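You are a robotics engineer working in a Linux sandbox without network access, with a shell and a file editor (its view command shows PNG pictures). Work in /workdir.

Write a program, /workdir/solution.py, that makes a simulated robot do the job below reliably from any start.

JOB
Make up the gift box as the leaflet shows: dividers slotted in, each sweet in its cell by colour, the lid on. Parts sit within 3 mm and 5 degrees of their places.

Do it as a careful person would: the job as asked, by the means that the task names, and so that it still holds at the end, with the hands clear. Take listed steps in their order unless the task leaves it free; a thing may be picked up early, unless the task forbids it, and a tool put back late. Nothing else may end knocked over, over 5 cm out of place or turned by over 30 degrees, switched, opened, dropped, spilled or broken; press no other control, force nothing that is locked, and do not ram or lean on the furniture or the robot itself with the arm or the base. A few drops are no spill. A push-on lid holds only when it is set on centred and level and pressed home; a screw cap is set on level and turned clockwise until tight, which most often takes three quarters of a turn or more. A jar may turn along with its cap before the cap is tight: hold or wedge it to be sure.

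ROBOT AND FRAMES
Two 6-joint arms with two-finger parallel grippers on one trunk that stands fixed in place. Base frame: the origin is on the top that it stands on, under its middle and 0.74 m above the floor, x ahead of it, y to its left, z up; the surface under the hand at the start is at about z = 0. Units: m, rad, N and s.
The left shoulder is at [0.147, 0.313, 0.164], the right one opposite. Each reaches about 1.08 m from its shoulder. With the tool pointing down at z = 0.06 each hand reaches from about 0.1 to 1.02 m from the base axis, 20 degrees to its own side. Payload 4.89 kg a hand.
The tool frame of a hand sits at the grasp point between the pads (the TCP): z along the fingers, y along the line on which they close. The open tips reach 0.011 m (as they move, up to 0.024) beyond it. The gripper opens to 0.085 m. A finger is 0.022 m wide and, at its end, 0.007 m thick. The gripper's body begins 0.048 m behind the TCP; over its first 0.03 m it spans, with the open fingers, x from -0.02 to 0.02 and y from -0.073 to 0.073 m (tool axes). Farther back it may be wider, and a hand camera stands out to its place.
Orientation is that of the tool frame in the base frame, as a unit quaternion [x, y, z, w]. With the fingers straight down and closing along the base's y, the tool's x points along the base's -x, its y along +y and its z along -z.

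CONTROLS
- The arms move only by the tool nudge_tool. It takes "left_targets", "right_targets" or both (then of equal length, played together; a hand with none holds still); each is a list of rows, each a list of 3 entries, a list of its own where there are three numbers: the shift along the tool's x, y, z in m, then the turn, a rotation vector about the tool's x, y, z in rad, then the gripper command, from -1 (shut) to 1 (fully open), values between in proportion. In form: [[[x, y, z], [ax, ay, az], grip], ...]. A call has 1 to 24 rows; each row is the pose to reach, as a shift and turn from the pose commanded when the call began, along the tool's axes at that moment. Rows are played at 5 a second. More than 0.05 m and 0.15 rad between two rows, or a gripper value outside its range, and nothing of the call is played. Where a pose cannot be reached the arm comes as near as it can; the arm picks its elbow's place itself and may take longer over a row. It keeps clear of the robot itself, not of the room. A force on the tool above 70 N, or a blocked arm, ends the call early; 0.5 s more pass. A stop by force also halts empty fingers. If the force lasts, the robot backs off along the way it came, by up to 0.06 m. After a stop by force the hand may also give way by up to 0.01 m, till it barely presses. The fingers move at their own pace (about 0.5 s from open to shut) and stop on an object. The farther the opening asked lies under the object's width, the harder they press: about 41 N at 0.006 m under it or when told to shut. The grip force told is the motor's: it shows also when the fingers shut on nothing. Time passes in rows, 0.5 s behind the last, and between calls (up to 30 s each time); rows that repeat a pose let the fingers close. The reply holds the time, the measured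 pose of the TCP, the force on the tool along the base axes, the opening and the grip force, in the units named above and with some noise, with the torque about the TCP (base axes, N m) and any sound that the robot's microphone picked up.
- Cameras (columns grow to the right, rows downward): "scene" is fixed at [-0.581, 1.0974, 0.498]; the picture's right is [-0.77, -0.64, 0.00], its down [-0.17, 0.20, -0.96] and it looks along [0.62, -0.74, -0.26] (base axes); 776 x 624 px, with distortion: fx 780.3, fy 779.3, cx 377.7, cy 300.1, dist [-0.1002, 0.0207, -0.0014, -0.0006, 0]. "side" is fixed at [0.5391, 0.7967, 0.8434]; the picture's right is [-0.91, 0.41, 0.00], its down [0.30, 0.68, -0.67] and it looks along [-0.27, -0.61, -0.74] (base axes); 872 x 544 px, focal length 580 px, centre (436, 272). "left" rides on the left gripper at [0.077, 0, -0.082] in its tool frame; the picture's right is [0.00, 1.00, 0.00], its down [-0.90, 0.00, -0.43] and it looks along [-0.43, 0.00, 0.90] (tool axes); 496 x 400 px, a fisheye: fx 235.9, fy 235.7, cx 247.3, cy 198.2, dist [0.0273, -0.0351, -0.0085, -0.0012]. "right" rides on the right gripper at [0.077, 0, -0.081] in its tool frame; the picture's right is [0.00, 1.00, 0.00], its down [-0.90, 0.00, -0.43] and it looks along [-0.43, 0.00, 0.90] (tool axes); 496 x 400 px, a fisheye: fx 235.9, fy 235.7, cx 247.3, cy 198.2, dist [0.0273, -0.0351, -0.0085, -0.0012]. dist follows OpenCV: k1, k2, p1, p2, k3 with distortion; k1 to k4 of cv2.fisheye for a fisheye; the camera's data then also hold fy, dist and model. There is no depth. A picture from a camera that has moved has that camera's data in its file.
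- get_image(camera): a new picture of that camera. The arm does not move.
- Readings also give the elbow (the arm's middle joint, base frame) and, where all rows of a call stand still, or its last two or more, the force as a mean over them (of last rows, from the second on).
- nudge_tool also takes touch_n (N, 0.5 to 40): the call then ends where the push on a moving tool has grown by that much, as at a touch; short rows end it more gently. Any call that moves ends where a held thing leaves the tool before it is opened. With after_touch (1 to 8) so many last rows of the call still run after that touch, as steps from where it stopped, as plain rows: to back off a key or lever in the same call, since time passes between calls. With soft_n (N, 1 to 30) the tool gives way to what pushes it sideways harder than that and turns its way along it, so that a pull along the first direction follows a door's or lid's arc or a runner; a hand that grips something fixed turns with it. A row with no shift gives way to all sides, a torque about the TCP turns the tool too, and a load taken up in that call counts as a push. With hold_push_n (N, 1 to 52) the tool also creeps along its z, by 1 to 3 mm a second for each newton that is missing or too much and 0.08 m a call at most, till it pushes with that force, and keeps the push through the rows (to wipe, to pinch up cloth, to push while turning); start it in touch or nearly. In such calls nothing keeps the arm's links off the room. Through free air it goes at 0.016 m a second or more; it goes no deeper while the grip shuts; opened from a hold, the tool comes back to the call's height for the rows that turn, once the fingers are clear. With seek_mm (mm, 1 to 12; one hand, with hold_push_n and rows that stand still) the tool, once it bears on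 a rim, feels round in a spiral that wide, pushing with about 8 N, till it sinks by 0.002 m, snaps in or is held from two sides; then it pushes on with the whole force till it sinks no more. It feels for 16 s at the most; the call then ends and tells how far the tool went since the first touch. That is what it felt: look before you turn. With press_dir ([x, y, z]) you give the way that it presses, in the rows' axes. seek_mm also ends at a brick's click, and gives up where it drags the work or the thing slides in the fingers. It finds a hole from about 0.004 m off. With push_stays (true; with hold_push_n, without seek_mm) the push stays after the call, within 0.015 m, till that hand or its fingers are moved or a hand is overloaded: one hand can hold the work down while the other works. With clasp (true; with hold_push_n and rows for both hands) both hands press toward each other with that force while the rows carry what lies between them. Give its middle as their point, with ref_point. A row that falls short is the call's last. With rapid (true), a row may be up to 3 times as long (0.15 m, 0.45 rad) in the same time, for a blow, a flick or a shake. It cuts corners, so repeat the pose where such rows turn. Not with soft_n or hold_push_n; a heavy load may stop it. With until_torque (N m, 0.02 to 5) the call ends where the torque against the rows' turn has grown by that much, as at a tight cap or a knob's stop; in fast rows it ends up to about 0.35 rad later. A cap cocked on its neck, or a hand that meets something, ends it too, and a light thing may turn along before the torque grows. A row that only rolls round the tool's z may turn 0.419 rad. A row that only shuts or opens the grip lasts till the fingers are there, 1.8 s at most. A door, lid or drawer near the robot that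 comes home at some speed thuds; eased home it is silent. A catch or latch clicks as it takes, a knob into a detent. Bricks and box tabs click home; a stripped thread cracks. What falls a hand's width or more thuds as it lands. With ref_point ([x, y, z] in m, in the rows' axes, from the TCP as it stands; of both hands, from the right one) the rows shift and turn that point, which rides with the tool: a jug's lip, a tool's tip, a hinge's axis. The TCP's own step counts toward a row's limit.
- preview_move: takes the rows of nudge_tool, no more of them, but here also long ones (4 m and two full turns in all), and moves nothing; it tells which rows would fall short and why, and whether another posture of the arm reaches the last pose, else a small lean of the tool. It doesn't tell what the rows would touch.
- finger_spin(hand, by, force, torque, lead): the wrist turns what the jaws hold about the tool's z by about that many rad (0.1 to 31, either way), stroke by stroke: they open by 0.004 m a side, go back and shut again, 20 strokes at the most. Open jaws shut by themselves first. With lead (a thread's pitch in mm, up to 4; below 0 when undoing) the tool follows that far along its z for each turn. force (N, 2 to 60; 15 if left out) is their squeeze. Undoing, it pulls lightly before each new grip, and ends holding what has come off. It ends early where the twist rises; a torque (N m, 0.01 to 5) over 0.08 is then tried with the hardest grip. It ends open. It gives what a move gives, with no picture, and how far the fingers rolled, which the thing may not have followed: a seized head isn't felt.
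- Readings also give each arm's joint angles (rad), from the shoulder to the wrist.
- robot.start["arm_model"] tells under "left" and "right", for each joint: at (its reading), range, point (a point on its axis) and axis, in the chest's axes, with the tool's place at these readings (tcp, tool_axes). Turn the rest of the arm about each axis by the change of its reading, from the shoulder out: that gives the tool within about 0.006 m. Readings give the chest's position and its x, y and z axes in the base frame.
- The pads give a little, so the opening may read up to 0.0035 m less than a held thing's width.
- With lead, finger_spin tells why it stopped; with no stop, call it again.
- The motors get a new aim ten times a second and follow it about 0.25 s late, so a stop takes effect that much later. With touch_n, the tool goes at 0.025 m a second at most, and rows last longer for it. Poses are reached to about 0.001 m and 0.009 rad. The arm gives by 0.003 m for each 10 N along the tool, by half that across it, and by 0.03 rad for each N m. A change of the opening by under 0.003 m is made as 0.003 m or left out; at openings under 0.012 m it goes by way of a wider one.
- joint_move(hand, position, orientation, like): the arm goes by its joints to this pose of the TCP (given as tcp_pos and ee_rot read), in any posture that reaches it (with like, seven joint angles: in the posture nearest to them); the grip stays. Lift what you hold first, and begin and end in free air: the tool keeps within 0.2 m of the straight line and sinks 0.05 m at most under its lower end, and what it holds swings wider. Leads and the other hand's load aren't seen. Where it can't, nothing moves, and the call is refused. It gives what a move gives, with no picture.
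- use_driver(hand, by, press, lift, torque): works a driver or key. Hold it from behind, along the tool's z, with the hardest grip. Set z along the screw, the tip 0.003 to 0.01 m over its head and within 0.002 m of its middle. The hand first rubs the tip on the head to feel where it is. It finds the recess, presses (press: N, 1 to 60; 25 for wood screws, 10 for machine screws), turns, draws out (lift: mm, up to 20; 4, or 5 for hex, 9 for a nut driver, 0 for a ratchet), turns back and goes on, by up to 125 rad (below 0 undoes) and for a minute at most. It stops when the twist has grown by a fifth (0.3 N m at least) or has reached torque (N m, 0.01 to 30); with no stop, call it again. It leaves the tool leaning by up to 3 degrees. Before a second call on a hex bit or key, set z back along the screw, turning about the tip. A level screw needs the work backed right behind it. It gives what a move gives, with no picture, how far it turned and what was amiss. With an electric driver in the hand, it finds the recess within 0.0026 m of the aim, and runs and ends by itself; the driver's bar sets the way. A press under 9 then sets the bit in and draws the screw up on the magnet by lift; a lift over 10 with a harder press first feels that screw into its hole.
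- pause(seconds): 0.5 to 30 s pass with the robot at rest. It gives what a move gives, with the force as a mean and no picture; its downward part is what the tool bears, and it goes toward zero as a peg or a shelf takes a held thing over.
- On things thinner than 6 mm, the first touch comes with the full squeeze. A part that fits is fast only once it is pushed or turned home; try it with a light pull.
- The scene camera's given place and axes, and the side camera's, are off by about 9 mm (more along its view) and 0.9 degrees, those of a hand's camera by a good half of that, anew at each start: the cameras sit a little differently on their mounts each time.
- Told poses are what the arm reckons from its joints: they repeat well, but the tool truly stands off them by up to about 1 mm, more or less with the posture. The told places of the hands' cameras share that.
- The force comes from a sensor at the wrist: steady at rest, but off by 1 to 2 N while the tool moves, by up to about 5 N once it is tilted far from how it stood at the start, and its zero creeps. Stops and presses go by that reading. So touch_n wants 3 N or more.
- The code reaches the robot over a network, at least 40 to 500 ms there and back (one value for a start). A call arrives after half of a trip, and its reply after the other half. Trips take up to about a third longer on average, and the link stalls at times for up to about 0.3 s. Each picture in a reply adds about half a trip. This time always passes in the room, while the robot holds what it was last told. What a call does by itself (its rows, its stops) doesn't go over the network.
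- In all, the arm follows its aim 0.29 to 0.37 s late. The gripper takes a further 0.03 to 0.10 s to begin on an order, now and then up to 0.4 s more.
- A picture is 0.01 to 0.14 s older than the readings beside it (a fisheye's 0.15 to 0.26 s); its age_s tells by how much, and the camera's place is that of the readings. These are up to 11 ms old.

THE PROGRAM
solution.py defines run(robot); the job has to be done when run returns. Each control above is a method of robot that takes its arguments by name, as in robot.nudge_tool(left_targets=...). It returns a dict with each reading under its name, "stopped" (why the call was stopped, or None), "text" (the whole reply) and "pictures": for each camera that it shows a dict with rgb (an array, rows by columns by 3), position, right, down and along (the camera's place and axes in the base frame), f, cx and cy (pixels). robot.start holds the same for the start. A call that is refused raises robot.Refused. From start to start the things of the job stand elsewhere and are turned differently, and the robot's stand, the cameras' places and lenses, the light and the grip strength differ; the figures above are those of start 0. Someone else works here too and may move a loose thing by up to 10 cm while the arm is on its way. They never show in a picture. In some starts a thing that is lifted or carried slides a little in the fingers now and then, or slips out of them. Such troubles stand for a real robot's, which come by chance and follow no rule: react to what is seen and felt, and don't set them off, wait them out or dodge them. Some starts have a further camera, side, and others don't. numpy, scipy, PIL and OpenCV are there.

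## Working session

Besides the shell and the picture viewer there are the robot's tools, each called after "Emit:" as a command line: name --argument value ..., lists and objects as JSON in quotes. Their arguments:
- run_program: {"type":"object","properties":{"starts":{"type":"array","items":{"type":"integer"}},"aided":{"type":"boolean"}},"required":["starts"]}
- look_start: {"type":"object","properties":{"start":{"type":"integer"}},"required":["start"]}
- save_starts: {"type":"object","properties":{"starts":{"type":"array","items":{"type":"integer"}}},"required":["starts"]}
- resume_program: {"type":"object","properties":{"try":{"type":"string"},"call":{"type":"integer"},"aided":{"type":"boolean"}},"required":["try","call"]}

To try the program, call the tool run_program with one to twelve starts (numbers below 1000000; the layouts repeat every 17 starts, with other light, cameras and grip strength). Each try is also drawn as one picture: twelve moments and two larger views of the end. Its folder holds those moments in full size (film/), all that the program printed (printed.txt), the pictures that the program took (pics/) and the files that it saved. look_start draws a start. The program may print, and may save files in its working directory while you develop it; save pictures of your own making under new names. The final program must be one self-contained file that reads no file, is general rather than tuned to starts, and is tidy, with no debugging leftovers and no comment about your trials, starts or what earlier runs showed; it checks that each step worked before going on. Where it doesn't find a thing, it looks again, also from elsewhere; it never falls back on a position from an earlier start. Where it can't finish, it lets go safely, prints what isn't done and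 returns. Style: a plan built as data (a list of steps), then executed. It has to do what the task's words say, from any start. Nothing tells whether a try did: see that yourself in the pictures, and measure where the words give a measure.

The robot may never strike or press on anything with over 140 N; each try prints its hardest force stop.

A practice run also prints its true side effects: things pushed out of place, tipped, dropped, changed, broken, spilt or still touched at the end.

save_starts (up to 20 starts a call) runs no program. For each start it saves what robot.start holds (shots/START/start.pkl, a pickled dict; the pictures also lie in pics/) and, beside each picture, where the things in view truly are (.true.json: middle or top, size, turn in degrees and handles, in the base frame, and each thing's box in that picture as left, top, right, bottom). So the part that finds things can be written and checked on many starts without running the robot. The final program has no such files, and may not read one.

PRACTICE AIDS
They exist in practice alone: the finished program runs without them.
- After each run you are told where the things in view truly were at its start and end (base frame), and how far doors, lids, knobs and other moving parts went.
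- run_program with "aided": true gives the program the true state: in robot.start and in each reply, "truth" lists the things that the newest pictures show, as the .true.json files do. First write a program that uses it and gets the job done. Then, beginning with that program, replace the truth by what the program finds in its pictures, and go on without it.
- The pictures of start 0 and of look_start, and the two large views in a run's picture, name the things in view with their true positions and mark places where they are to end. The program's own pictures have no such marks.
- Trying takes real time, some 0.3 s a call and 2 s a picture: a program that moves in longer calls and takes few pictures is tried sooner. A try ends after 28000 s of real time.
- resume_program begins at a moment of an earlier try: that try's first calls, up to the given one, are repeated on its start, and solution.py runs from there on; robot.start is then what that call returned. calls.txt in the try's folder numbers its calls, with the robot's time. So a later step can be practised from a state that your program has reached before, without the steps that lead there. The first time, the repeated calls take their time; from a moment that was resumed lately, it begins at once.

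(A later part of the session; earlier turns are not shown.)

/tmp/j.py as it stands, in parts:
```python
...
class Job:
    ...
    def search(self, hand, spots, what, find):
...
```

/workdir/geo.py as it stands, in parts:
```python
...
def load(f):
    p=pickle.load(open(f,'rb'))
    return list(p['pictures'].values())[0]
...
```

Emit:
run_program --starts '[0,1,2,3,4,5,7,8,9,12,13,14]' --aided true

```text
start 0: the program ran to its end; ended at 633 s after 428 calls; force stops 0; side effects: none; picture: runs/021_start0/film.png
truly, at the start (base frame, m): wooden gift box middle [0.345, 0.048, 0.023], turned 8.0 degrees; long divider middle [0.138, -0.176, 0.02], turned -95.0 degrees; short divider middle [0.206, -0.181, 0.02], turned -95.0 degrees; long divider middle [0.172, -0.178, 0.02], turned -95.0 degrees; short divider middle [0.24, -0.184, 0.02], turned -95.0 degrees; pink mochi sweet middle [0.45, 0.407, 0.02], turned -90.0 degrees; green mochi sweet middle [0.376, 0.48, 0.02], turned -53.0 degrees; purple mochi sweet middle [0.303, 0.332, 0.02], turned -16.0 degrees; white mochi sweet middle [0.376, 0.406, 0.02], turned 21.0 degrees; yellow mochi sweet middle [0.302, 0.48, 0.02], turned 58.0 degrees; white mochi sweet middle [0.451, 0.333, 0.02], turned 95.0 degrees; purple mochi sweet middle [0.377, 0.332, 0.02], turned 132.0 degrees; green mochi sweet middle [0.302, 0.406, 0.02], turned 169.0 degrees; pink mochi sweet middle [0.45, 0.481, 0.02], turned -154.0 degrees; clear lid middle [0.48, -0.245, 0.016], turned 9.0 degrees; gift box leaflet middle [0.625, 0.159, 0.133], turned -89.0 degrees
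truly, at the end (base frame, m): wooden gift box middle [0.345, 0.048, 0.023], turned 8.0 degrees; long divider middle [0.174, -0.095, 0.02], turned -93.0 degrees; short divider middle [0.202, -0.196, 0.024], turned -92.0 degrees; long divider middle [0.34, 0.079, 0.018], turned 8.0 degrees; short divider middle [0.237, -0.194, 0.02], turned -93.0 degrees; pink mochi sweet middle [0.45, 0.407, 0.02], turned -90.0 degrees; green mochi sweet middle [0.376, 0.48, 0.02], turned -53.0 degrees; purple mochi sweet middle [0.303, 0.332, 0.02], turned -16.0 degrees; white mochi sweet middle [0.376, 0.406, 0.02], turned 21.0 degrees; yellow mochi sweet middle [0.302, 0.48, 0.02], turned 58.0 degrees; white mochi sweet middle [0.451, 0.333, 0.02], turned 95.0 degrees; purple mochi sweet middle [0.377, 0.332, 0.02], turned 132.0 degrees; green mochi sweet middle [0.302, 0.406, 0.02], turned 169.0 degrees; pink mochi sweet middle [0.45, 0.481, 0.02], turned -154.0 degrees; clear lid middle [0.48, -0.245, 0.016], turned 9.0 degrees; sweets tray middle [0.376, 0.406, 0.006], turned -90.0 degrees
INJECT slot in the first long divider [0.261 0.002 0.094]
slot in the first long divider: it has slipped out of the right hand
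slot in the second long divider: it has slipped out of the right hand
slot in the second long divider: the long divider is not where it was seen
INJECT slot in the second long divider [ 0.2   -0.058  0.093]
slot in the second long divider: it has slipped out of the right hand
slot in the second long divider: the long divider is not where it was seen
slot in the second long divider: the long divider is not where it was seen
slot in the second long divider: the long divider is not where it was seen
slot in the second long divider: the long divider is not where it was seen
slot in the second long divider: the long divider is not where it was seen
Not done: slot in the second long divider; slot in the first short divider; slot in the second short divider

start 1: the program ran to its end; ended at 820 s after 523 calls; force stops 0; side effects: none; picture: runs/021_start1/film.png
truly, at the start (base frame, m): wooden gift box middle [0.362, 0.014, 0.023], turned -4.0 degrees; long divider middle [0.156, -0.214, 0.02], turned -127.0 degrees; short divider middle [0.21, -0.254, 0.02], turned -127.0 degrees; long divider middle [0.183, -0.234, 0.02], turned -127.0 degrees; short divider middle [0.238, -0.275, 0.02], turned -127.0 degrees; pink mochi sweet middle [0.36, 0.325, 0.02], turned -89.0 degrees; green mochi sweet middle [0.285, 0.398, 0.02], turned -52.0 degrees; purple mochi sweet middle [0.212, 0.25, 0.02], turned -15.0 degrees; white mochi sweet middle [0.286, 0.324, 0.02], turned 22.0 degrees; yellow mochi sweet middle [0.211, 0.398, 0.02], turned 59.0 degrees; white mochi sweet middle [0.36, 0.251, 0.02], turned 96.0 degrees; purple mochi sweet middle [0.286, 0.25, 0.02], turned 133.0 degrees; green mochi sweet middle [0.212, 0.324, 0.02], turned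 170.0 degrees; pink mochi sweet middle [0.359, 0.399, 0.02], turned -153.0 degrees; clear lid middle [0.462, -0.342, 0.016], turned 122.0 degrees; red tape gun middle [0.204, 0.904, 0.029], turned 10.0 degrees
truly, at the end (base frame, m): 
INJECT slot in the first long divider [ 0.292 -0.12   0.094]
slot in the first long divider: it has slipped out of the right hand
INJECT slot in the second long divider [ 0.356 -0.082  0.094]
slot in the second long divider: it has slipped out of the right hand
INJECT slot in the first short divider [ 0.265 -0.086  0.093]
slot in the first short divider: it has slipped out of the right hand
INJECT slot in the second short divider [ 0.279 -0.102  0.093]
slot in the second short divider: it has slipped out of the right hand
The gift box is made up.

start 2: the program ran to its end; ended at 3068 s after 1938 calls; force stops 0; side effects: none; picture: runs/021_start2/film.png
truly, at the start (base frame, m): wooden gift box middle [0.325, 0.047, 0.023], turned -84.0 degrees; long divider middle [0.062, -0.184, 0.02], turned -77.0 degrees; short divider middle [0.128, -0.169, 0.02], turned -77.0 degrees; long divider middle [0.095, -0.177, 0.02], turned -77.0 degrees; short divider middle [0.161, -0.162, 0.02], turned -77.0 degrees; pink mochi sweet middle [0.392, 0.344, 0.02], turned -90.0 degrees; green mochi sweet middle [0.319, 0.418, 0.02], turned -53.0 degrees; purple mochi sweet middle [0.244, 0.271, 0.02], turned -16.0 degrees; white mochi sweet middle [0.318, 0.344, 0.02], turned 21.0 degrees; yellow mochi sweet middle [0.245, 0.419, 0.02], turned 58.0 degrees; white mochi sweet middle [0.392, 0.27, 0.02], turned 95.0 degrees; purple mochi sweet middle [0.318, 0.27, 0.02], turned 132.0 degrees; green mochi sweet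 middle [0.244, 0.345, 0.02], turned 169.0 degrees; pink mochi sweet middle [0.393, 0.418, 0.02], turned -154.0 degrees; clear lid middle [0.429, -0.294, 0.016], turned 115.0 degrees; red tape gun middle [0.154, 0.954, 0.029], turned 10.0 degrees
truly, at the end (base frame, m): wooden gift box middle [0.345, 0.075, 0.023], turned -64.0 degrees; long divider middle [0.363, 0.096, 0.029], turned -63.0 degrees; short divider middle [0.126, -0.177, 0.02], turned -76.0 degrees; long divider middle [0.317, 0.062, 0.018], turned -64.0 degrees; short divider middle [0.297, -0.028, 0.046], turned -65.0 degrees; pink mochi sweet middle [0.392, 0.344, 0.02], turned -90.0 degrees; green mochi sweet middle [0.319, 0.419, 0.02], turned -53.0 degrees; purple mochi sweet middle [0.244, 0.271, 0.02], turned -16.0 degrees; white mochi sweet middle [0.318, 0.345, 0.02], turned 21.0 degrees; yellow mochi sweet middle [0.245, 0.419, 0.02], turned 58.0 degrees; white mochi sweet middle [0.392, 0.27, 0.02], turned 95.0 degrees; purple mochi sweet middle [0.318, 0.271, 0.02], turned 132.0 degrees; green mochi sweet middle [0.244, 0.345, 0.02], turned 169.0 degrees; pink mochi sweet middle [0.393, 0.418, 0.02], turned -154.0 degrees; clear lid middle [0.429, -0.294, 0.016], turned 115.0 degrees; sweets tray middle [0.318, 0.345, 0.006], turned -90.0 degrees
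INJECT slot in the first long divider [0.23  0.037 0.092]
slot in the first long divider: it has slipped out of the right hand
slot in the first long divider: the fingers did not get hold of it
slot in the first long divider: the long divider is not where it was seen
INJECT slot in the second long divider [ 0.159 -0.049  0.092]
slot in the second long divider: it has slipped out of the right hand
INJECT slot in the first short divider [0.244 0.013 0.094]
slot in the first short divider: it has slipped out of the right hand
slot in the first short divider: the fingers did not get hold of it
slot in the first short divider: the short divider is not where it was seen
slot in the first short divider: it does not go into its grooves
slot in the first short divider: it does not go into its grooves
slot in the first short divider: it does not go into its grooves
slot in the first short divider: it does not go into its grooves
slot in the first short divider: it does not go into its grooves
Not done: slot in the first short divider; slot in the second short divider

start 3: the program ran to its end; ended at 966 s after 908 calls; force stops 0; side effects: none; picture: runs/021_start3/film.png
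truly, at the start (base frame, m): wooden gift box middle [0.332, -0.114, 0.023], turned -83.0 degrees; long divider middle [0.218, -0.401, 0.02], turned -94.0 degrees; short divider middle [0.286, -0.406, 0.02], turned -94.0 degrees; long divider middle [0.252, -0.403, 0.02], turned -94.0 degrees; short divider middle [0.32, -0.408, 0.02], turned -94.0 degrees; pink mochi sweet middle [0.325, 0.18, 0.02], turned -111.0 degrees; green mochi sweet middle [0.281, 0.276, 0.02], turned -74.0 degrees; purple mochi sweet middle [0.16, 0.163, 0.02], turned -37.0 degrees; white mochi sweet middle [0.255, 0.206, 0.02], turned 0.0 degrees; yellow mochi sweet middle [0.212, 0.302, 0.02], turned 37.0 degrees; white mochi sweet middle [0.299, 0.111, 0.02], turned 74.0 degrees; purple mochi sweet middle [0.229, 0.137, 0.02], turned 111.0 degrees; green mochi sweet middle [0.186, 0.233, 0.02], turned 148.0 degrees; pink mochi sweet middle [0.351, 0.25, 0.02], turned -175.0 degrees; clear lid middle [0.491, -0.45, 0.016], turned 89.0 degrees; gift box leaflet middle [0.592, -0.059, 0.133], turned -85.0 degrees
truly, at the end (base frame, m): 
INJECT slot in the first long divider [ 0.31  -0.086  0.084]
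slot in the first long divider: it has slipped out of the right hand
INJECT slot in the second long divider [ 0.254 -0.372  0.083]
slot in the second long divider: it has slipped out of the right hand
slot in the second long divider: the long divider is not where it was seen
slot in the second long divider: the long divider is not where it was seen
slot in the second long divider: the long divider is not where it was seen
slot in the second long divider: the long divider is not where it was seen
slot in the second long divider: the long divider is not where it was seen
slot in the second long divider: the long divider is not where it was seen
INJECT slot in the first short divider [ 0.356 -0.349  0.093]
slot in the first short divider: it has slipped out of the right hand
INJECT slot in the second short divider [ 0.321 -0.208  0.094]
slot in the second short divider: it has slipped out of the right hand
The gift box is made up.

start 4: the program ran to its end; ended at 552 s after 406 calls; force stops 0; side effects: none; picture: runs/021_start4/film.png
truly, at the start (base frame, m): wooden gift box middle [0.327, -0.093, 0.023], turned -86.0 degrees; long divider middle [0.193, -0.391, 0.02], turned -105.0 degrees; short divider middle [0.259, -0.409, 0.02], turned -105.0 degrees; long divider middle [0.226, -0.4, 0.02], turned -105.0 degrees; short divider middle [0.292, -0.418, 0.02], turned -105.0 degrees; pink mochi sweet middle [0.364, 0.168, 0.02], turned -104.0 degrees; green mochi sweet middle [0.311, 0.258, 0.02], turned -67.0 degrees; purple mochi sweet middle [0.203, 0.133, 0.02], turned -30.0 degrees; white mochi sweet middle [0.293, 0.187, 0.02], turned 7.0 degrees; yellow mochi sweet middle [0.239, 0.277, 0.02], turned 44.0 degrees; white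 mochi sweet middle [0.346, 0.097, 0.02], turned 81.0 degrees; purple mochi sweet middle [0.274, 0.115, 0.02], turned 118.0 degrees; green mochi sweet middle [0.221, 0.205, 0.02], turned 155.0 degrees; pink mochi sweet middle [0.383, 0.24, 0.02], turned -168.0 degrees; clear lid middle [0.564, -0.355, 0.016], turned -173.0 degrees; gift box leaflet middle [0.589, 0.03, 0.133], turned -90.0 degrees
truly, at the end (base frame, m): 
INJECT slot in the second short divider [ 0.32  -0.163  0.092]
slot in the second short divider: it has slipped out of the right hand
The gift box is made up.

start 5: the program ran to its end; ended at 1171 s after 646 calls; force stops 0; side effects: none; picture: runs/021_start5/film.png
truly, at the start (base frame, m): wooden gift box middle [0.36, 0.01, 0.023], turned -90.0 degrees; long divider middle [0.206, -0.213, 0.02], turned -110.0 degrees; short divider middle [0.27, -0.236, 0.02], turned -110.0 degrees; long divider middle [0.238, -0.224, 0.02], turned -110.0 degrees; short divider middle [0.302, -0.247, 0.02], turned -110.0 degrees; pink mochi sweet middle [0.403, 0.281, 0.02], turned -112.0 degrees; green mochi sweet middle [0.362, 0.377, 0.02], turned -75.0 degrees; purple mochi sweet middle [0.238, 0.266, 0.02], turned -38.0 degrees; white mochi sweet middle [0.334, 0.308, 0.02], turned -1.0 degrees; yellow mochi sweet middle [0.293, 0.404, 0.02], turned 36.0 degrees; white mochi sweet middle [0.376, 0.212, 0.02], turned 73.0 degrees; purple mochi sweet middle [0.307, 0.239, 0.02], turned 110.0 degrees; green mochi sweet middle [0.266, 0.335, 0.02], turned 147.0 degrees; pink mochi sweet middle [0.43, 0.35, 0.02], turned -176.0 degrees; clear lid middle [0.499, -0.303, 0.016], turned -110.0 degrees; gift box leaflet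 middle [0.611, 0.079, 0.133], turned -88.0 degrees
truly, at the end (base frame, m): wooden gift box middle [0.36, 0.009, 0.023], turned -90.0 degrees; long divider middle [0.329, 0.009, 0.018], turned -90.0 degrees; short divider middle [0.36, 0.044, 0.018], turned -180.0 degrees; long divider middle [0.392, 0.009, 0.018], turned -90.0 degrees; short divider middle [0.361, -0.026, 0.018], turned 0.0 degrees; pink mochi sweet middle [0.403, 0.281, 0.02], turned -112.0 degrees; green mochi sweet middle [0.362, 0.377, 0.02], turned -75.0 degrees; purple mochi sweet middle [0.238, 0.266, 0.02], turned -38.0 degrees; white mochi sweet middle [0.334, 0.308, 0.02], turned -1.0 degrees; yellow mochi sweet middle [0.293, 0.404, 0.02], turned 36.0 degrees; white mochi sweet middle [0.376, 0.212, 0.02], turned 73.0 degrees; purple mochi sweet middle [0.307, 0.239, 0.02], turned 110.0 degrees; green mochi sweet middle [0.266, 0.335, 0.02], turned 147.0 degrees; pink mochi sweet middle [0.43, 0.35, 0.02], turned -176.0 degrees; clear lid middle [0.499, -0.303, 0.016], turned -110.0 degrees; sweets tray middle [0.334, 0.308, 0.006], turned -112.0 degrees
INJECT slot in the second long divider [ 0.238 -0.224  0.093]
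slot in the second long divider: it has slipped out of the right hand
slot in the second long divider: the long divider is not where it was seen
slot in the second long divider: the long divider is not where it was seen
slot in the second long divider: the long divider is not where it was seen
slot in the second long divider: the long divider is not where it was seen
slot in the second long divider: the long divider is not where it was seen
slot in the second long divider: the fingers did not get hold of it
  while recovering: the right hand was stopped: stopped in row 3 (right hand): the held thing left the tool; the commanded pose is now the measured one
INJECT slot in the first short divider [ 0.32  -0.05   0.092]
slot in the first short divider: it has slipped out of the right hand
INJECT slot in the second short divider [ 0.32  -0.061  0.092]
slot in the second short divider: it has slipped out of the right hand
The gift box is made up.

start 7: the program ran to its end; ended at 765 s after 510 calls; force stops 0; side effects: none; picture: runs/021_start7/film.png
truly, at the start (base frame, m): wooden gift box middle [0.294, 0.021, 0.023], turned 33.0 degrees; long divider middle [0.181, -0.329, 0.02], turned -61.0 degrees; short divider middle [0.241, -0.296, 0.02], turned -61.0 degrees; long divider middle [0.211, -0.312, 0.02], turned -61.0 degrees; short divider middle [0.27, -0.279, 0.02], turned -61.0 degrees; pink mochi sweet middle [0.371, 0.313, 0.02], turned -87.0 degrees; green mochi sweet middle [0.293, 0.384, 0.02], turned -50.0 degrees; purple mochi sweet middle [0.226, 0.233, 0.02], turned -13.0 degrees; white mochi sweet middle [0.297, 0.31, 0.02], turned 24.0 degrees; yellow mochi sweet middle [0.219, 0.38, 0.02], turned 61.0 degrees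; white mochi sweet middle [0.374, 0.239, 0.02], turned 98.0 degrees; purple mochi sweet middle [0.3, 0.236, 0.02], turned 135.0 degrees; green mochi sweet middle [0.223, 0.307, 0.02], turned 172.0 degrees; pink mochi sweet middle [0.367, 0.387, 0.02], turned -151.0 degrees; clear lid middle [0.501, -0.306, 0.016], turned -96.0 degrees; gift box leaflet middle [0.595, 0.12, 0.133], turned -88.0 degrees
truly, at the end (base frame, m): wooden gift box middle [0.295, 0.02, 0.023], turned 33.0 degrees; long divider middle [0.312, -0.006, 0.018], turned 33.0 degrees; short divider middle [0.324, 0.039, 0.018], turned -57.0 degrees; long divider middle [0.278, 0.046, 0.018], turned 33.0 degrees; short divider middle [0.266, 0.001, 0.018], turned 123.0 degrees; pink mochi sweet middle [0.371, 0.313, 0.02], turned -87.0 degrees; green mochi sweet middle [0.293, 0.384, 0.02], turned -50.0 degrees; purple mochi sweet middle [0.226, 0.233, 0.02], turned -13.0 degrees; white mochi sweet middle [0.297, 0.31, 0.02], turned 24.0 degrees; yellow mochi sweet middle [0.219, 0.38, 0.02], turned 61.0 degrees; white mochi sweet middle [0.374, 0.239, 0.02], turned 98.0 degrees; purple mochi sweet middle [0.3, 0.236, 0.02], turned 135.0 degrees; green mochi sweet middle [0.223, 0.307, 0.02], turned 172.0 degrees; pink mochi sweet middle [0.367, 0.387, 0.02], turned -151.0 degrees; clear lid middle [0.501, -0.306, 0.016], turned -96.0 degrees; sweets tray middle [0.297, 0.31, 0.006], turned -87.0 degrees
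INJECT slot in the first long divider [ 0.276 -0.122  0.091]
slot in the first long divider: it has slipped out of the right hand
INJECT slot in the second long divider [ 0.263 -0.019  0.09 ]
slot in the second long divider: it has slipped out of the right hand
INJECT slot in the second short divider [ 0.269 -0.279  0.093]
slot in the second short divider: it has slipped out of the right hand
The gift box is made up.

start 8: the program ran to its end; ended at 4375 s after 2764 calls; force stops 0; side effects: none; picture: runs/021_start8/film.png
truly, at the start (base frame, m): wooden gift box middle [0.357, -0.065, 0.023], turned -88.0 degrees; long divider middle [0.268, -0.312, 0.02], turned -86.0 degrees; short divider middle [0.336, -0.308, 0.02], turned -86.0 degrees; long divider middle [0.302, -0.31, 0.02], turned -86.0 degrees; short divider middle [0.37, -0.305, 0.02], turned -86.0 degrees; pink mochi sweet middle [0.331, 0.215, 0.02], turned -89.0 degrees; green mochi sweet middle [0.256, 0.287, 0.02], turned -52.0 degrees; purple mochi sweet middle [0.185, 0.138, 0.02], turned -15.0 degrees; white mochi sweet middle [0.257, 0.213, 0.02], turned 22.0 degrees; yellow mochi sweet middle [0.182, 0.286, 0.02], turned 59.0 degrees; white mochi sweet middle [0.333, 0.141, 0.02], turned 96.0 degrees; purple mochi sweet middle [0.259, 0.139, 0.02], turned 133.0 degrees; green mochi sweet middle [0.183, 0.212, 0.02], turned 170.0 degrees; pink mochi sweet middle [0.33, 0.289, 0.02], turned -153.0 degrees; clear lid middle [0.598, -0.417, 0.016], turned 0.0 degrees; gift box leaflet middle [0.622, -0.069, 0.133], turned -88.0 degrees
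truly, at the end (base frame, m): wooden gift box middle [0.348, -0.019, 0.023], turned -76.0 degrees; long divider middle [0.379, -0.011, 0.018], turned -76.0 degrees; short divider middle [0.337, -0.308, 0.02], turned -86.0 degrees; long divider middle [0.318, -0.025, 0.018], turned 104.0 degrees; short divider middle [0.376, -0.304, 0.029], turned -84.0 degrees; pink mochi sweet middle [0.329, 0.222, 0.02], turned -88.0 degrees; green mochi sweet middle [0.252, 0.293, 0.02], turned -51.0 degrees; purple mochi sweet middle [0.185, 0.142, 0.02], turned -13.0 degrees; white mochi sweet middle [0.255, 0.219, 0.02], turned 23.0 degrees; yellow mochi sweet middle [0.178, 0.289, 0.02], turned 61.0 degrees; white mochi sweet middle [0.332, 0.148, 0.02], turned 97.0 degrees; purple mochi sweet middle [0.258, 0.145, 0.02], turned 134.0 degrees; green mochi sweet middle [0.181, 0.216, 0.02], turned 172.0 degrees; pink mochi sweet middle [0.326, 0.296, 0.02], turned -152.0 degrees; clear lid middle [0.598, -0.417, 0.016], turned 0.0 degrees; divider holder middle [0.32, -0.309, 0.009], turned -86.0 degrees
INJECT slot in the second long divider [ 0.302 -0.18   0.093]
slot in the second long divider: it has slipped out of the right hand
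slot in the second long divider: the long divider is not where it was seen
slot in the second long divider: the long divider is not where it was seen
slot in the second long divider: the long divider is not where it was seen
slot in the second long divider: the long divider is not where it was seen
slot in the second long divider: the long divider is not where it was seen
slot in the first short divider: it does not go into its grooves
slot in the first short divider: it does not go into its grooves
slot in the first short divider: it does not go into its grooves
slot in the first short divider: it does not go into its grooves
slot in the first short divider: it does not go into its grooves
slot in the first short divider: it does not go into its grooves
slot in the first short divider: it does not go into its grooves
slot in the first short divider: it does not go into its grooves
Not done: slot in the first short divider; slot in the second short divider

start 9: the program ran to its end; ended at 1136 s after 778 calls; force stops 0; side effects: none; picture: runs/021_start9/film.png
truly, at the start (base frame, m): wooden gift box middle [0.352, -0.095, 0.023], turned 91.0 degrees; long divider middle [0.211, -0.371, 0.02], turned -57.0 degrees; short divider middle [0.268, -0.334, 0.02], turned -57.0 degrees; long divider middle [0.239, -0.353, 0.02], turned -57.0 degrees; short divider middle [0.297, -0.316, 0.02], turned -57.0 degrees; pink mochi sweet middle [0.331, 0.216, 0.02], turned -90.0 degrees; green mochi sweet middle [0.257, 0.291, 0.02], turned -53.0 degrees; purple mochi sweet middle [0.182, 0.143, 0.02], turned -16.0 degrees; white mochi sweet middle [0.257, 0.217, 0.02], turned 21.0 degrees; yellow mochi sweet middle [0.183, 0.291, 0.02],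 turned 58.0 degrees; white mochi sweet middle [0.33, 0.142, 0.02], turned 95.0 degrees; purple mochi sweet middle [0.256, 0.143, 0.02], turned 132.0 degrees; green mochi sweet middle [0.183, 0.217, 0.02], turned 169.0 degrees; pink mochi sweet middle [0.331, 0.29, 0.02], turned -154.0 degrees; clear lid middle [0.52, -0.396, 0.016], turned -43.0 degrees; gift box leaflet middle [0.611, -0.011, 0.133], turned -89.0 degrees
truly, at the end (base frame, m): 
INJECT slot in the first long divider [ 0.31  -0.212  0.091]
slot in the first long divider: it has slipped out of the right hand
REFUSED nudge_tool the rows must be a list of 1 to 24 entries
slot in the second long divider: the right hand could not move: the rows must be a list of 1 to 24 entries
INJECT slot in the first short divider [ 0.297 -0.316  0.093]
slot in the first short divider: it has slipped out of the right hand
INJECT slot in the second short divider [ 0.32  -0.081  0.092]
slot in the second short divider: the right hand fell short of [0.342 0.14  0.093]
slot in the second short divider: it did not meet the box's rim
The gift box is made up.

start 12: the program ran to its end; ended at 634 s after 487 calls; force stops 0; side effects: none; picture: runs/021_start12/film.png
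truly, at the start (base frame, m): wooden gift box middle [0.345, -0.125, 0.023], turned 175.0 degrees; long divider middle [0.215, -0.398, 0.02], turned -96.0 degrees; short divider middle [0.283, -0.406, 0.02], turned -96.0 degrees; long divider middle [0.249, -0.402, 0.02], turned -96.0 degrees; short divider middle [0.316, -0.409, 0.02], turned -96.0 degrees; pink mochi sweet middle [0.396, 0.228, 0.02], turned -80.0 degrees; green mochi sweet middle [0.31, 0.287, 0.02], turned -43.0 degrees; purple mochi sweet middle [0.264, 0.128, 0.02], turned -6.0 degrees; white mochi sweet middle [0.323, 0.214, 0.02], turned 31.0 degrees; yellow mochi sweet middle [0.237, 0.274, 0.02], turned 68.0 degrees; white mochi sweet middle [0.41, 0.155, 0.02], turned 105.0 degrees; purple mochi sweet middle [0.337, 0.142, 0.02], turned 142.0 degrees; green mochi sweet middle [0.251, 0.201, 0.02], turned 179.0 degrees; pink mochi sweet middle [0.383, 0.301, 0.02], turned -144.0 degrees; clear lid middle [0.512, -0.418, 0.016], turned -61.0 degrees; gift box leaflet middle [0.594, -0.005, 0.133], turned -94.0 degrees
truly, at the end (base frame, m): wooden gift box middle [0.346, -0.125, 0.023], turned 175.0 degrees; long divider middle [0.349, -0.095, 0.018], turned -5.0 degrees; short divider middle [0.283, -0.407, 0.02], turned -96.0 degrees; long divider middle [0.344, -0.156, 0.018], turned -4.0 degrees; short divider middle [0.293, -0.298, 0.002], turned -17.0 degrees; pink mochi sweet middle [0.396, 0.228, 0.02], turned -80.0 degrees; green mochi sweet middle [0.31, 0.287, 0.02], turned -43.0 degrees; purple mochi sweet middle [0.264, 0.128, 0.02], turned -6.0 degrees; white mochi sweet middle [0.323, 0.214, 0.02], turned 31.0 degrees; yellow mochi sweet middle [0.237, 0.274, 0.02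], turned 68.0 degrees; white mochi sweet middle [0.41, 0.155, 0.02], turned 105.0 degrees; purple mochi sweet middle [0.337, 0.142, 0.02], turned 142.0 degrees; green mochi sweet middle [0.251, 0.201, 0.02], turned 179.0 degrees; pink mochi sweet middle [0.383, 0.301, 0.02], turned -144.0 degrees; clear lid middle [0.512, -0.418, 0.016], turned -61.0 degrees; divider holder middle [0.266, -0.404, 0.009], turned -96.0 degrees
INJECT slot in the first long divider [ 0.32  -0.175  0.091]
slot in the first long divider: it has slipped out of the right hand
INJECT slot in the second long divider [ 0.334 -0.276  0.092]
slot in the second long divider: it has slipped out of the right hand
INJECT slot in the first short divider [ 0.321 -0.252  0.093]
slot in the first short divider: it has slipped out of the right hand
slot in the first short divider: something is in the way to the short divider
slot in the first short divider: something is in the way to the short divider
slot in the first short divider: something is in the way to the short divider
slot in the first short divider: something is in the way to the short divider
slot in the first short divider: something is in the way to the short divider
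slot in the first short divider: something is in the way to the short divider
slot in the first short divider: something is in the way to the short divider
Not done: slot in the first short divider; slot in the second short divider

start 13: the program ran to its end; ended at 667 s after 373 calls; force stops 0; side effects: none; picture: runs/021_start13/film.png
truly, at the start (base frame, m): wooden gift box middle [0.363, 0.009, 0.023], turned -91.0 degrees; long divider middle [0.153, -0.254, 0.02], turned -82.0 degrees; short divider middle [0.221, -0.245, 0.02], turned -82.0 degrees; long divider middle [0.187, -0.25, 0.02], turned -82.0 degrees; short divider middle [0.254, -0.24, 0.02], turned -82.0 degrees; pink mochi sweet middle [0.371, 0.257, 0.02], turned -90.0 degrees; green mochi sweet middle [0.298, 0.331, 0.02], turned -53.0 degrees; purple mochi sweet middle [0.223, 0.184, 0.02], turned -16.0 degrees; white mochi sweet middle [0.297, 0.257, 0.02], turned 21.0 degrees; yellow mochi sweet middle [0.224, 0.332, 0.02], turned 58.0 degrees; white mochi sweet middle [0.371, 0.183, 0.02], turned 95.0 degrees; purple mochi sweet middle [0.297, 0.183, 0.02], turned 132.0 degrees; green mochi sweet middle [0.223, 0.258, 0.02], turned 169.0 degrees; pink mochi sweet middle [0.372, 0.331, 0.02], turned -154.0 degrees; clear lid middle [0.45, -0.365, 0.016], turned -47.0 degrees; gift box leaflet middle [0.599, 0.082, 0.133], turned -89.0 degrees
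truly, at the end (base frame, m): wooden gift box middle [0.365, 0.01, 0.023], turned -91.0 degrees; long divider middle [0.334, 0.011, 0.018], turned -91.0 degrees; short divider middle [0.366, 0.045, 0.018], turned -1.0 degrees; long divider middle [0.396, 0.01, 0.018], turned -91.0 degrees; short divider middle [0.365, -0.024, 0.018], turned 179.0 degrees; pink mochi sweet middle [0.371, 0.257, 0.02], turned -90.0 degrees; green mochi sweet middle [0.298, 0.331, 0.02], turned -53.0 degrees; purple mochi sweet middle [0.223, 0.184, 0.02], turned -16.0 degrees; white mochi sweet middle [0.297, 0.257, 0.02], turned 21.0 degrees; yellow mochi sweet middle [0.224, 0.332, 0.02], turned 58.0 degrees; white mochi sweet middle [0.371, 0.183, 0.02], turned 95.0 degrees; purple mochi sweet middle [0.297, 0.183, 0.02], turned 132.0 degrees; green mochi sweet middle [0.223, 0.258, 0.02], turned 169.0 degrees; pink mochi sweet middle [0.372, 0.331, 0.02], turned -154.0 degrees; clear lid middle [0.45, -0.365, 0.016], turned -47.0 degrees; sweets tray middle [0.297, 0.257, 0.006], turned -90.0 degrees
INJECT slot in the first short divider [ 0.318 -0.144  0.093]
slot in the first short divider: it has slipped out of the right hand
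The gift box is made up.

start 14: the program ran to its end; ended at 305 s after 232 calls; force stops 0; side effects: none; picture: runs/021_start14/film.png
truly, at the start (base frame, m): wooden gift box middle [0.318, -0.104, 0.023], turned -67.0 degrees; long divider middle [0.243, -0.397, 0.02], turned -68.0 degrees; short divider middle [0.306, -0.372, 0.02], turned -68.0 degrees; long divider middle [0.274, -0.384, 0.02], turned -68.0 degrees; short divider middle [0.338, -0.359, 0.02], turned -68.0 degrees; pink mochi sweet middle [0.361, 0.238, 0.02], turned -72.0 degrees; green mochi sweet middle [0.268, 0.286, 0.02], turned -35.0 degrees; purple mochi sweet middle [0.243, 0.122, 0.02], turned 2.0 degrees; white mochi sweet middle [0.291, 0.215, 0.02], turned 39.0 degrees; yellow mochi sweet middle [0.198, 0.263, 0.02], turned 76.0 degrees; white mochi sweet middle [0.384, 0.167, 0.02], turned 113.0 degrees; purple mochi sweet middle [0.313, 0.145, 0.02], turned 150.0 degrees; green mochi sweet middle [0.22, 0.193, 0.02], turned -173.0 degrees; pink mochi sweet middle [0.339, 0.308, 0.02], turned -136.0 degrees; clear lid middle [0.55, -0.432, 0.016], turned -135.0 degrees; gift box leaflet middle [0.607, -0.02, 0.133], turned -88.0 degrees
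truly, at the end (base frame, m): wooden gift box middle [0.318, -0.104, 0.023], turned -67.0 degrees; long divider middle [0.38, -0.394, 0.002], turned -70.0 degrees; short divider middle [0.304, -0.372, 0.02], turned -70.0 degrees; long divider middle [0.272, -0.384, 0.02], turned -70.0 degrees; short divider middle [0.335, -0.361, 0.02], turned -70.0 degrees; pink mochi sweet middle [0.361, 0.238, 0.02], turned -72.0 degrees; green mochi sweet middle [0.268, 0.286, 0.02], turned -35.0 degrees; purple mochi sweet middle [0.243, 0.122, 0.02], turned 2.0 degrees; white mochi sweet middle [0.291, 0.215, 0.02], turned 39.0 degrees; yellow mochi sweet middle [0.198, 0.263, 0.02], turned 76.0 degrees; white mochi sweet middle [0.384, 0.167, 0.02], turned 113.0 degrees; purple mochi sweet middle [0.313, 0.145, 0.02], turned 150.0 degrees; green mochi sweet middle [0.22, 0.193, 0.02], turned -173.0 degrees; pink mochi sweet middle [0.339, 0.308, 0.02], turned -136.0 degrees; clear lid middle [0.553, -0.432, 0.016], turned -135.0 degrees; divider holder middle [0.288, -0.378, 0.009], turned -70.0 degrees
INJECT slot in the first long divider [ 0.349 -0.358  0.09 ]
slot in the first long divider: it has slipped out of the right hand
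slot in the first long divider: something is in the way to the long divider
slot in the first long divider: something is in the way to the long divider
slot in the first long divider: something is in the way to the long divider
slot in the first long divider: something is in the way to the long divider
slot in the first long divider: the fingers did not get hold of it
slot in the first long divider: something is in the way to the long divider
slot in the first long divider: something is in the way to the long divider
Not done: slot in the first long divider; slot in the second long divider; slot in the first short divider; slot in the second short divider
```

```bash
cd /workdir; cat > nt.py <<'E'
import sys,re,pickle,numpy as np
run=sys.argv[1]; a=int(sys.argv[2]); b=int(sys.argv[3]); skip=(sys.argv[4] if len(sys.argv)>4 else 'sink|track|wiggle')
what=sys.argv[5] if len(sys.argv)>5 else 'divider'
L=pickle.load(open(run+'/log.pkl','rb')); last=None
for l in open(run+'/notes.txt'):
    w=l.split()
    if not w or not a<=int(w[0])<=b or re.search(skip,l): continue
    if w[1] in ('grip','righting','INJECT') :
        r=[r for n,kw,r in L[:int(w[0])+1] if r.get('truth')][-1] if w[1]!='INJECT' else [r for n,kw,r in L[int(w[0]):] if r.get('truth')][0]
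        s='      T '+'; '.join('%s %s y%d t%d'%(t['name'][:5],np.rint(np.array(t['centre'])*1000).astype(int).tolist(),t['yaw'],t['tilt']) for t in r['truth'] if what in t['name'] and (abs(t['tilt']-90)<89 or abs(t['centre'][2]-0.02)>0.0021))
        if s!=last: print(s)
        last=s
    print(l.strip()[:130])
E
python3 nt.py runs/021_start0 170 310; echo; python3 nt.py runs/021_start5 100 200
```

```text
170 TROUBLE it has slipped out of the right hand
174 STEP slot in the second long divider
183 stray long 0.696 -6.086 [138.,-177.3,19.3] [-0.,0.1,-1.]
183 stray short 0.675 -3.398 [239.1,-184.7,17.6] [-0.,0.,-1.]
183 stray short 0.570 -2.984 [203.4,-181.8,16.3] [-0.,-0.1,-1.]
192 stray long 0.709 2.661 [336.7,79.3,15.2] [0.,0.1,1.]
192 stray long 0.537 -2.329 [341.4,70.9,34.2] [0.,0.8,0.6]
192 stray short 0.594 0.193 [244.4,-148.7,19.3] [-0.,0.,1.]
      T divid [189, -180, 9] y-95 t0
193 grip True [0.1,0.,-0.5] [55.,-19.8,9.] 0.001
195 divider 0.348 [-0.6,0.,-0.5] [0.,0.003,0.]
195 TROUBLE the long divider is not where it was seen
199 STEP slot in the second long divider
208 stray long 0.709 -5.934 [138.9,-177.1,20.2] [-0.,0.1,-1.]
208 stray long 0.550 0.393 [136.9,-223.8,22.] [-0.,-0.1,-1.]
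208 stray long 0.463 0.230 [146.3,-218.3,40.5] [-0.,0.8,0.6]
208 stray short 0.649 -3.723 [239.5,-184.9,18.4] [0.,0.,-1.]
208 stray short 0.556 -0.011 [202.5,-181.9,18.2] [-0.,0.3,1.]
217 stray long 0.693 2.640 [338.2,79.4,15.3] [0.,0.1,1.]
217 stray long 0.457 -0.449 [443.7,96.,15.] [-0.,-0.2,1.]
217 stray short 0.555 0.152 [244.1,-144.5,18.2] [-0.,0.1,1.]
224 grip False [1.5,-0.,0.] [0.,0.,32.] 0.122
226 divider 0.937 [2.9,-0.8,0.] [0.,0.,-0.001]
228 divider 0.960 [0.36,0.074,0.] [0.,0.,-0.001]
237 reached [0.3,-0.6,0.6] 0.350
238 clamp 0.004 37.400
      T long  [179, -94, 20] y-93 t4; divid [190, -180, 9] y-95 t0
243 INJECT [199.5,-58.5,92.8] False
243 TROUBLE it has slipped out of the right hand
247 STEP slot in the second long divider
256 stray long 0.887 0.150 [343.8,81.,17.4] [-0.,0.1,1.]
256 stray long 0.661 -0.061 [299.3,74.,17.6] [-0.,0.1,1.]
256 stray long 0.614 -0.077 [179.,-93.8,29.6] [-0.1,0.5,0.9]
256 stray short 0.738 -2.061 [206.1,-182.9,17.4] [0.,-0.1,-1.]
256 stray short 0.708 1.742 [240.8,-185.,18.4] [0.,-0.,1.]
256 stray short 0.629 -0.021 [242.5,-173.4,41.3] [0.,0.,1.]
256 stray short 0.515 -0.049 [212.2,-164.3,50.9] [-0.,0.2,1.]
265 stray long 0.831 -3.828 [179.6,-96.9,18.4] [-0.1,0.,-1.]
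265 stray long 0.733 2.957 [339.4,79.6,15.4] [0.,0.1,1.]
265 stray long 0.593 0.011 [188.1,-44.1,33.8] [-0.1,0.6,0.8]
265 stray long 0.570 -0.217 [179.8,-71.3,25.] [-0.1,0.4,0.9]
265 stray long 0.524 -2.234 [341.1,70.7,34.3] [0.,0.8,0.6]
265 stray long 0.522 -0.079 [182.3,-37.5,15.3] [-0.1,0.,-1.]
265 stray short 0.450 0.001 [243.2,0.2,44.9] [0.,0.3,0.9]
266 grip True [0.1,0.,-0.5] [55.,-19.8,9.] 0.002
268 divider 0.344 [-1.2,-0.,-0.4] [-0.,0.005,-0.]
268 TROUBLE the long divider is not where it was seen
272 STEP slot in the second long divider
281 stray long 0.690 -0.040 [299.3,73.8,17.8] [-0.,0.1,1.]
281 stray long 0.611 -0.163 [178.9,-94.4,29.5] [-0.1,0.5,0.9]
281 stray short 0.719 1.565 [240.8,-185.5,18.6] [0.,-0.,1.]
281 stray short 0.701 -1.761 [205.9,-182.8,17.5] [0.,-0.1,-1.]
281 stray short 0.632 -0.032 [242.6,-172.9,41.6] [0.,0.,1.]
281 stray short 0.465 0.118 [213.8,-139.4,50.4] [-0.,0.2,1.]
290 stray long 0.725 2.046 [340.7,79.9,15.6] [0.,0.1,1.]
290 stray long 0.685 -1.285 [179.3,-95.1,27.2] [-0.1,0.4,0.9]
290 stray long 0.545 -2.312 [341.4,70.6,34.7] [0.,0.8,0.6]
290 stray long 0.521 -0.282 [180.2,-61.9,24.] [-0.1,0.4,0.9]
291 grip True [0.2,0.,-0.5] [55.,-19.8,9.] 0.003
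293 divider 0.348 [-2.6,0.,-0.5] [-0.,0.005,0.]
293 TROUBLE the long divider is not where it was seen
297 STEP slot in the second long divider
306 stray long 0.820 1.143 [334.8,79.5,17.2] [-0.,0.1,1.]
306 stray long 0.721 0.079 [308.2,75.4,17.4] [-0.,0.1,1.]
306 stray long 0.598 -0.462 [178.9,-94.2,29.2] [-0.1,0.5,0.9]
306 stray long 0.518 0.308 [321.2,88.3,5.1] [-0.,1.,0.1]
306 stray short 0.822 1.629 [240.9,-185.8,18.3] [0.,0.1,1.]
306 stray short 0.744 1.749 [206.1,-182.8,17.3] [0.,0.1,1.]
306 stray short 0.652 -0.054 [242.5,-174.2,41.1] [0.,0.,1.]
306 stray short 0.526 -0.055 [212.9,-154.9,51.7] [0.1,0.2,1.]

100 seated 0.955 [0.,-0.024,0.]
100 STEP slot in the second long divider
      T divid [254, -230, 9] y-109 t0
101 grip False [1.2,-0.,0.] [0.,0.,32.] 0.105
103 divider 0.911 [0.9,-0.4,0.] [0.,0.,0.004]
105 divider 0.906 [0.171,0.097,0.] [0.,0.,-0.]
114 reached [-0.014,-0.107,-0.2] -0.130
115 clamp 0.004 34.300
117 INJECT [238.3,-224.4,93.1] False
117 TROUBLE it has slipped out of the right hand
121 STEP slot in the second long divider
130 stray long 0.743 3.999 [236.2,-224.2,25.9] [0.,0.3,0.9]
130 stray long 0.632 1.469 [326.9,8.5,25.4] [0.,-0.,1.]
130 stray short 0.763 0.883 [302.,-246.5,25.3] [-0.,0.1,1.]
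130 stray short 0.684 0.077 [269.1,-235.2,25.4] [-0.,0.2,1.]
131 grip False [1.2,0.,0.2] [0.,3.,31.8] 0.028
133 divider 0.376 [1.8,1.1,0.] [-0.,-0.,-0.002]
133 TROUBLE the long divider is not where it was seen
137 STEP slot in the second long divider
146 stray long 0.754 4.163 [236.3,-224.2,25.9] [0.,0.3,0.9]
146 stray short 0.778 0.755 [302.1,-246.8,25.1] [-0.,0.1,1.]
146 stray short 0.705 0.244 [269.2,-235.4,25.5] [-0.,0.2,1.]
147 grip False [1.2,0.,0.2] [0.,3.,31.8] 0.028
149 divider 0.348 [1.4,1.1,-0.] [-0.,-0.,-0.004]
149 TROUBLE the long divider is not where it was seen
153 STEP slot in the second long divider
162 stray long 0.728 4.489 [236.5,-223.9,26.3] [-0.,0.3,0.9]
162 stray short 0.757 0.994 [302.2,-246.2,25.5] [-0.,0.1,1.]
162 stray short 0.693 0.064 [269.4,-234.7,25.8] [0.,0.2,1.]
163 grip False [1.2,-0.,0.2] [-0.,3.,31.8] 0.028
165 divider 0.348 [1.2,1.1,-0.] [-0.,0.,-0.003]
165 TROUBLE the long divider is not where it was seen
169 STEP slot in the second long divider
178 stray long 0.741 5.004 [236.3,-224.,25.9] [0.,0.3,0.9]
178 stray long 0.633 0.717 [326.7,10.8,24.6] [0.,-0.,1.]
178 stray long 0.513 0.724 [329.2,-26.5,18.3] [-0.,0.2,-1.]
178 stray short 0.713 0.791 [302.1,-246.7,24.6] [0.,0.1,1.]
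178 stray short 0.708 -0.001 [269.,-235.7,25.3] [-0.,0.2,1.]
179 grip False [1.2,0.,0.2] [-0.,3.,31.8] 0.029
181 divider 0.385 [0.9,1.,-0.] [-0.,-0.,-0.002]
181 TROUBLE the long divider is not where it was seen
185 STEP slot in the second long divider
194 stray long 0.746 -5.873 [239.1,-225.4,23.2] [-0.,0.1,-1.]
194 stray short 0.784 0.692 [302.2,-246.1,26.] [-0.,0.1,1.]
194 stray short 0.579 0.017 [269.2,-235.4,23.1] [-0.,0.2,1.]
```

```bash
cd /workdir && python3 nt.py runs/021_start14 40 130 'sink|track|wiggle|stray'; python3 nt.py runs/021_start12 300 400 'sink|track|wiggle|stray' | tail -22;  python3 nt.py runs/021_start8 100 420 'sink|track|wiggle|stray short'| tail -60
```

```text
      T divid [290, -378, 9] y-68 t0
53 grip False [-1.2,-0.8,0.] [-35.,0.,28.] 0.156
55 divider 0.964 [-0.356,-0.16,0.] [0.,0.,-0.]
58 divider 0.963 [-0.253,-0.082,0.] [0.,0.,0.]
67 reached [0.3,0.5,0.3] 0.180
68 clamp 0.004 23.500
      T long  [377, -395, 11] y-69 t32; divid [291, -378, 9] y-69 t0
73 INJECT [348.7,-358.3,90.] False
73 TROUBLE it has slipped out of the right hand
77 STEP slot in the first long divider
87 grip False [-0.9,-0.6,0.6] [-50.,-2.6,29.4] 0.005
89 divider 0.958 [-0.9,0.1,0.] [-0.,0.,-0.003]
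91 divider 0.977 [-0.436,-0.003,-0.] [0.,0.,-0.001]
93 reached [0.4,-0.4,26.8] -1.140
93 TROUBLE something is in the way to the long divider
97 STEP slot in the first long divider
      T long  [377, -395, 11] y-69 t35; short [341, -359, 25] y-72 t176; divid [290, -378, 9] y-69 t0
107 grip False [-0.9,-0.6,0.6] [-50.,-2.6,29.4] 0.005
109 divider 0.918 [-0.052,-0.055,-0.] [0.,0.,-0.]
111 divider 0.948 [-0.497,0.02,-0.] [-0.,-0.,-0.001]
113 reached [-0.,-0.,20.2] -0.520
113 TROUBLE something is in the way to the long divider
117 STEP slot in the first long divider
      T long  [380, -394, 2] y-70 t90; short [335, -361, 20] y-70 t170; divid [288, -378, 9] y-70 t0
127 grip True [-1.2,-0.,-0.] [-70.,-19.8,15.] 0.013
129 divider 0.892 [0.07,0.,-0.173] [0.,0.,-0.]
331 clamp 0.004 18.400
      T short [293, -298, 2] y-17 t90; divid [266, -404, 9] y-96 t0
336 INJECT [320.6,-252.,93.] False
336 TROUBLE it has slipped out of the right hand
340 STEP slot in the first short divider
350 grip True [-0.298,0.001,-0.] [55.,-20.,12.4] 0.036
352 divider 0.949 [0.18,0.,0.189] [-0.,0.001,0.]
357 divider 0.927 [-0.002,0.,0.146] [0.,0.001,-0.]
359 reached [0.3,0.,15.8] 1.100
359 TROUBLE something is in the way to the short divider
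363 STEP slot in the first short divider
373 grip True [-0.299,0.002,-0.] [-55.,20.,12.6] 0.035
375 divider 0.949 [0.092,0.,0.128] [-0.,0.,-0.]
377 divider 0.943 [0.103,-0.,0.084] [0.,0.,0.]
379 reached [-0.2,-0.2,16.4] 1.270
379 TROUBLE something is in the way to the short divider
383 STEP slot in the first short divider
393 grip True [-0.299,0.002,-0.] [-55.,20.,12.6] 0.036
395 divider 0.950 [-0.6,0.,0.2] [-0.,0.001,-0.]
397 divider 0.948 [-0.144,-0.,0.069] [0.,-0.,0.]
399 reached [0.4,0.1,16.8] 0.610
399 TROUBLE something is in the way to the short divider
174 grip False [-0.2,-0.6,-0.3] [-50.,2.6,29.4] 0.003
176 divider 0.286 [-4.9,-2.3,0.] [0.,-0.,0.032]
176 TROUBLE the long divider is not where it was seen
180 STEP slot in the second long divider
189 stray long 0.733 -0.281 [300.5,-207.8,15.7] [0.,0.1,1.]
189 stray long 0.731 0.145 [390.2,-58.8,13.9] [-0.,-0.2,1.]
189 stray long 0.473 0.273 [393.2,-123.3,13.3] [-0.1,-0.2,1.]
198 stray long 0.879 2.702 [387.8,-64.2,18.2] [-0.,-0.,1.]
198 stray long 0.720 -3.138 [301.7,-210.,19.5] [0.,0.4,-0.9]
199 grip False [-0.051,-0.243,-0.245] [30.,-3.,32.] 0.003
201 divider 0.467 [2.8,-0.5,-0.] [-0.,0.,0.]
203 divider 0.237 [1.1,0.9,-0.] [-0.,0.,0.009]
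203 TROUBLE the long divider is not where it was seen
207 STEP slot in the second long divider
216 stray long 0.677 0.275 [390.8,-59.,12.5] [-0.,-0.2,1.]
216 stray long 0.672 -0.205 [300.9,-207.4,13.9] [0.,0.1,1.]
225 stray long 0.844 3.215 [387.8,-63.1,18.6] [-0.,-0.,1.]
225 stray long 0.734 -2.238 [301.1,-209.8,20.1] [0.,0.4,-0.9]
226 grip False [-0.2,-0.6,-0.3] [50.,-2.6,29.4] 0.003
228 divider 0.307 [-6.9,2.,0.] [-0.,0.,-0.]
228 TROUBLE the long divider is not where it was seen
232 STEP slot in the second long divider
241 stray long 0.726 0.573 [390.3,-59.1,13.9] [-0.,-0.2,1.]
241 stray long 0.720 -0.450 [300.7,-207.8,15.1] [0.,0.1,1.]
241 stray long 0.451 0.254 [403.1,-56.8,-3.6] [0.1,0.8,-0.6]
250 stray long 0.805 2.527 [388.,-64.1,17.2] [0.,-0.,1.]
250 stray long 0.734 2.572 [302.,-210.5,18.8] [-0.,0.4,0.9]
251 grip False [0.013,0.012,-0.241] [0.,3.,31.8] 0.003
253 divider 0.315 [-0.7,0.7,0.] [0.,-0.,-0.004]
253 TROUBLE the long divider is not where it was seen
257 STEP slot in the second long divider
266 stray long 0.725 -1.028 [300.8,-207.7,15.4] [0.,0.1,1.]
266 stray long 0.711 0.655 [390.2,-58.3,13.8] [-0.,-0.2,1.]
266 stray long 0.517 -0.077 [324.8,-207.7,15.1] [0.,-0.,-1.]
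266 stray long 0.464 0.339 [403.3,-56.5,-4.7] [0.,0.8,-0.5]
      T long  [301, -208, 12] y0 t0; divid [319, -309, 9] y-86 t0
267 grip False [0.011,0.007,-0.] [0.,-1.5,-7.9] 0.006
269 divider 0.897 [0.6,-0.1,-0.] [0.,0.,0.001]
271 divider 0.694 [0.154,-0.089,0.] [-0.,-0.,0.]
280 reached [0.5,0.6,-0.] -0.460
281 clamp 0.004 31.000
290 divider 0.864 [-0.,-0.,1.9] [-0.,-0.,0.]
292 divider 0.837 [-0.,-0.,0.17] [-0.,-0.001,-0.]
294 clamp 0.024 35.200
305 divider 0.881 [-0.,-0.044,0.] [0.,-0.,0.005]
307 divider 0.845 [0.,-0.173,0.] [-0.,-0.,0.]
309 clamp 0.004 31.700
335 level -0.407 [-0.002,-0.003] 8.740
338 held 0.557 [-0.,-1.2,-0.] -0.008
370 home True 5.708 -0.228
374 seated 0.913 [0.,-0.7,0.]
374 STEP slot in the first short divider
      T 
381 grip False [-1.5,-0.,0.] [0.,0.,32.] 0.091
383 divider 0.982 [0.433,-0.136,0.] [0.,0.,-0.004]
385 divider 0.829 [0.043,0.13,0.] [0.,0.,0.001]
394 reached [-0.,-0.8,0.3] -0.420
395 clamp 0.004 31.100
412 level -0.201 [-0.001,0.] 8.380
415 held 0.510 [0.,0.6,-0.] -0.002
```

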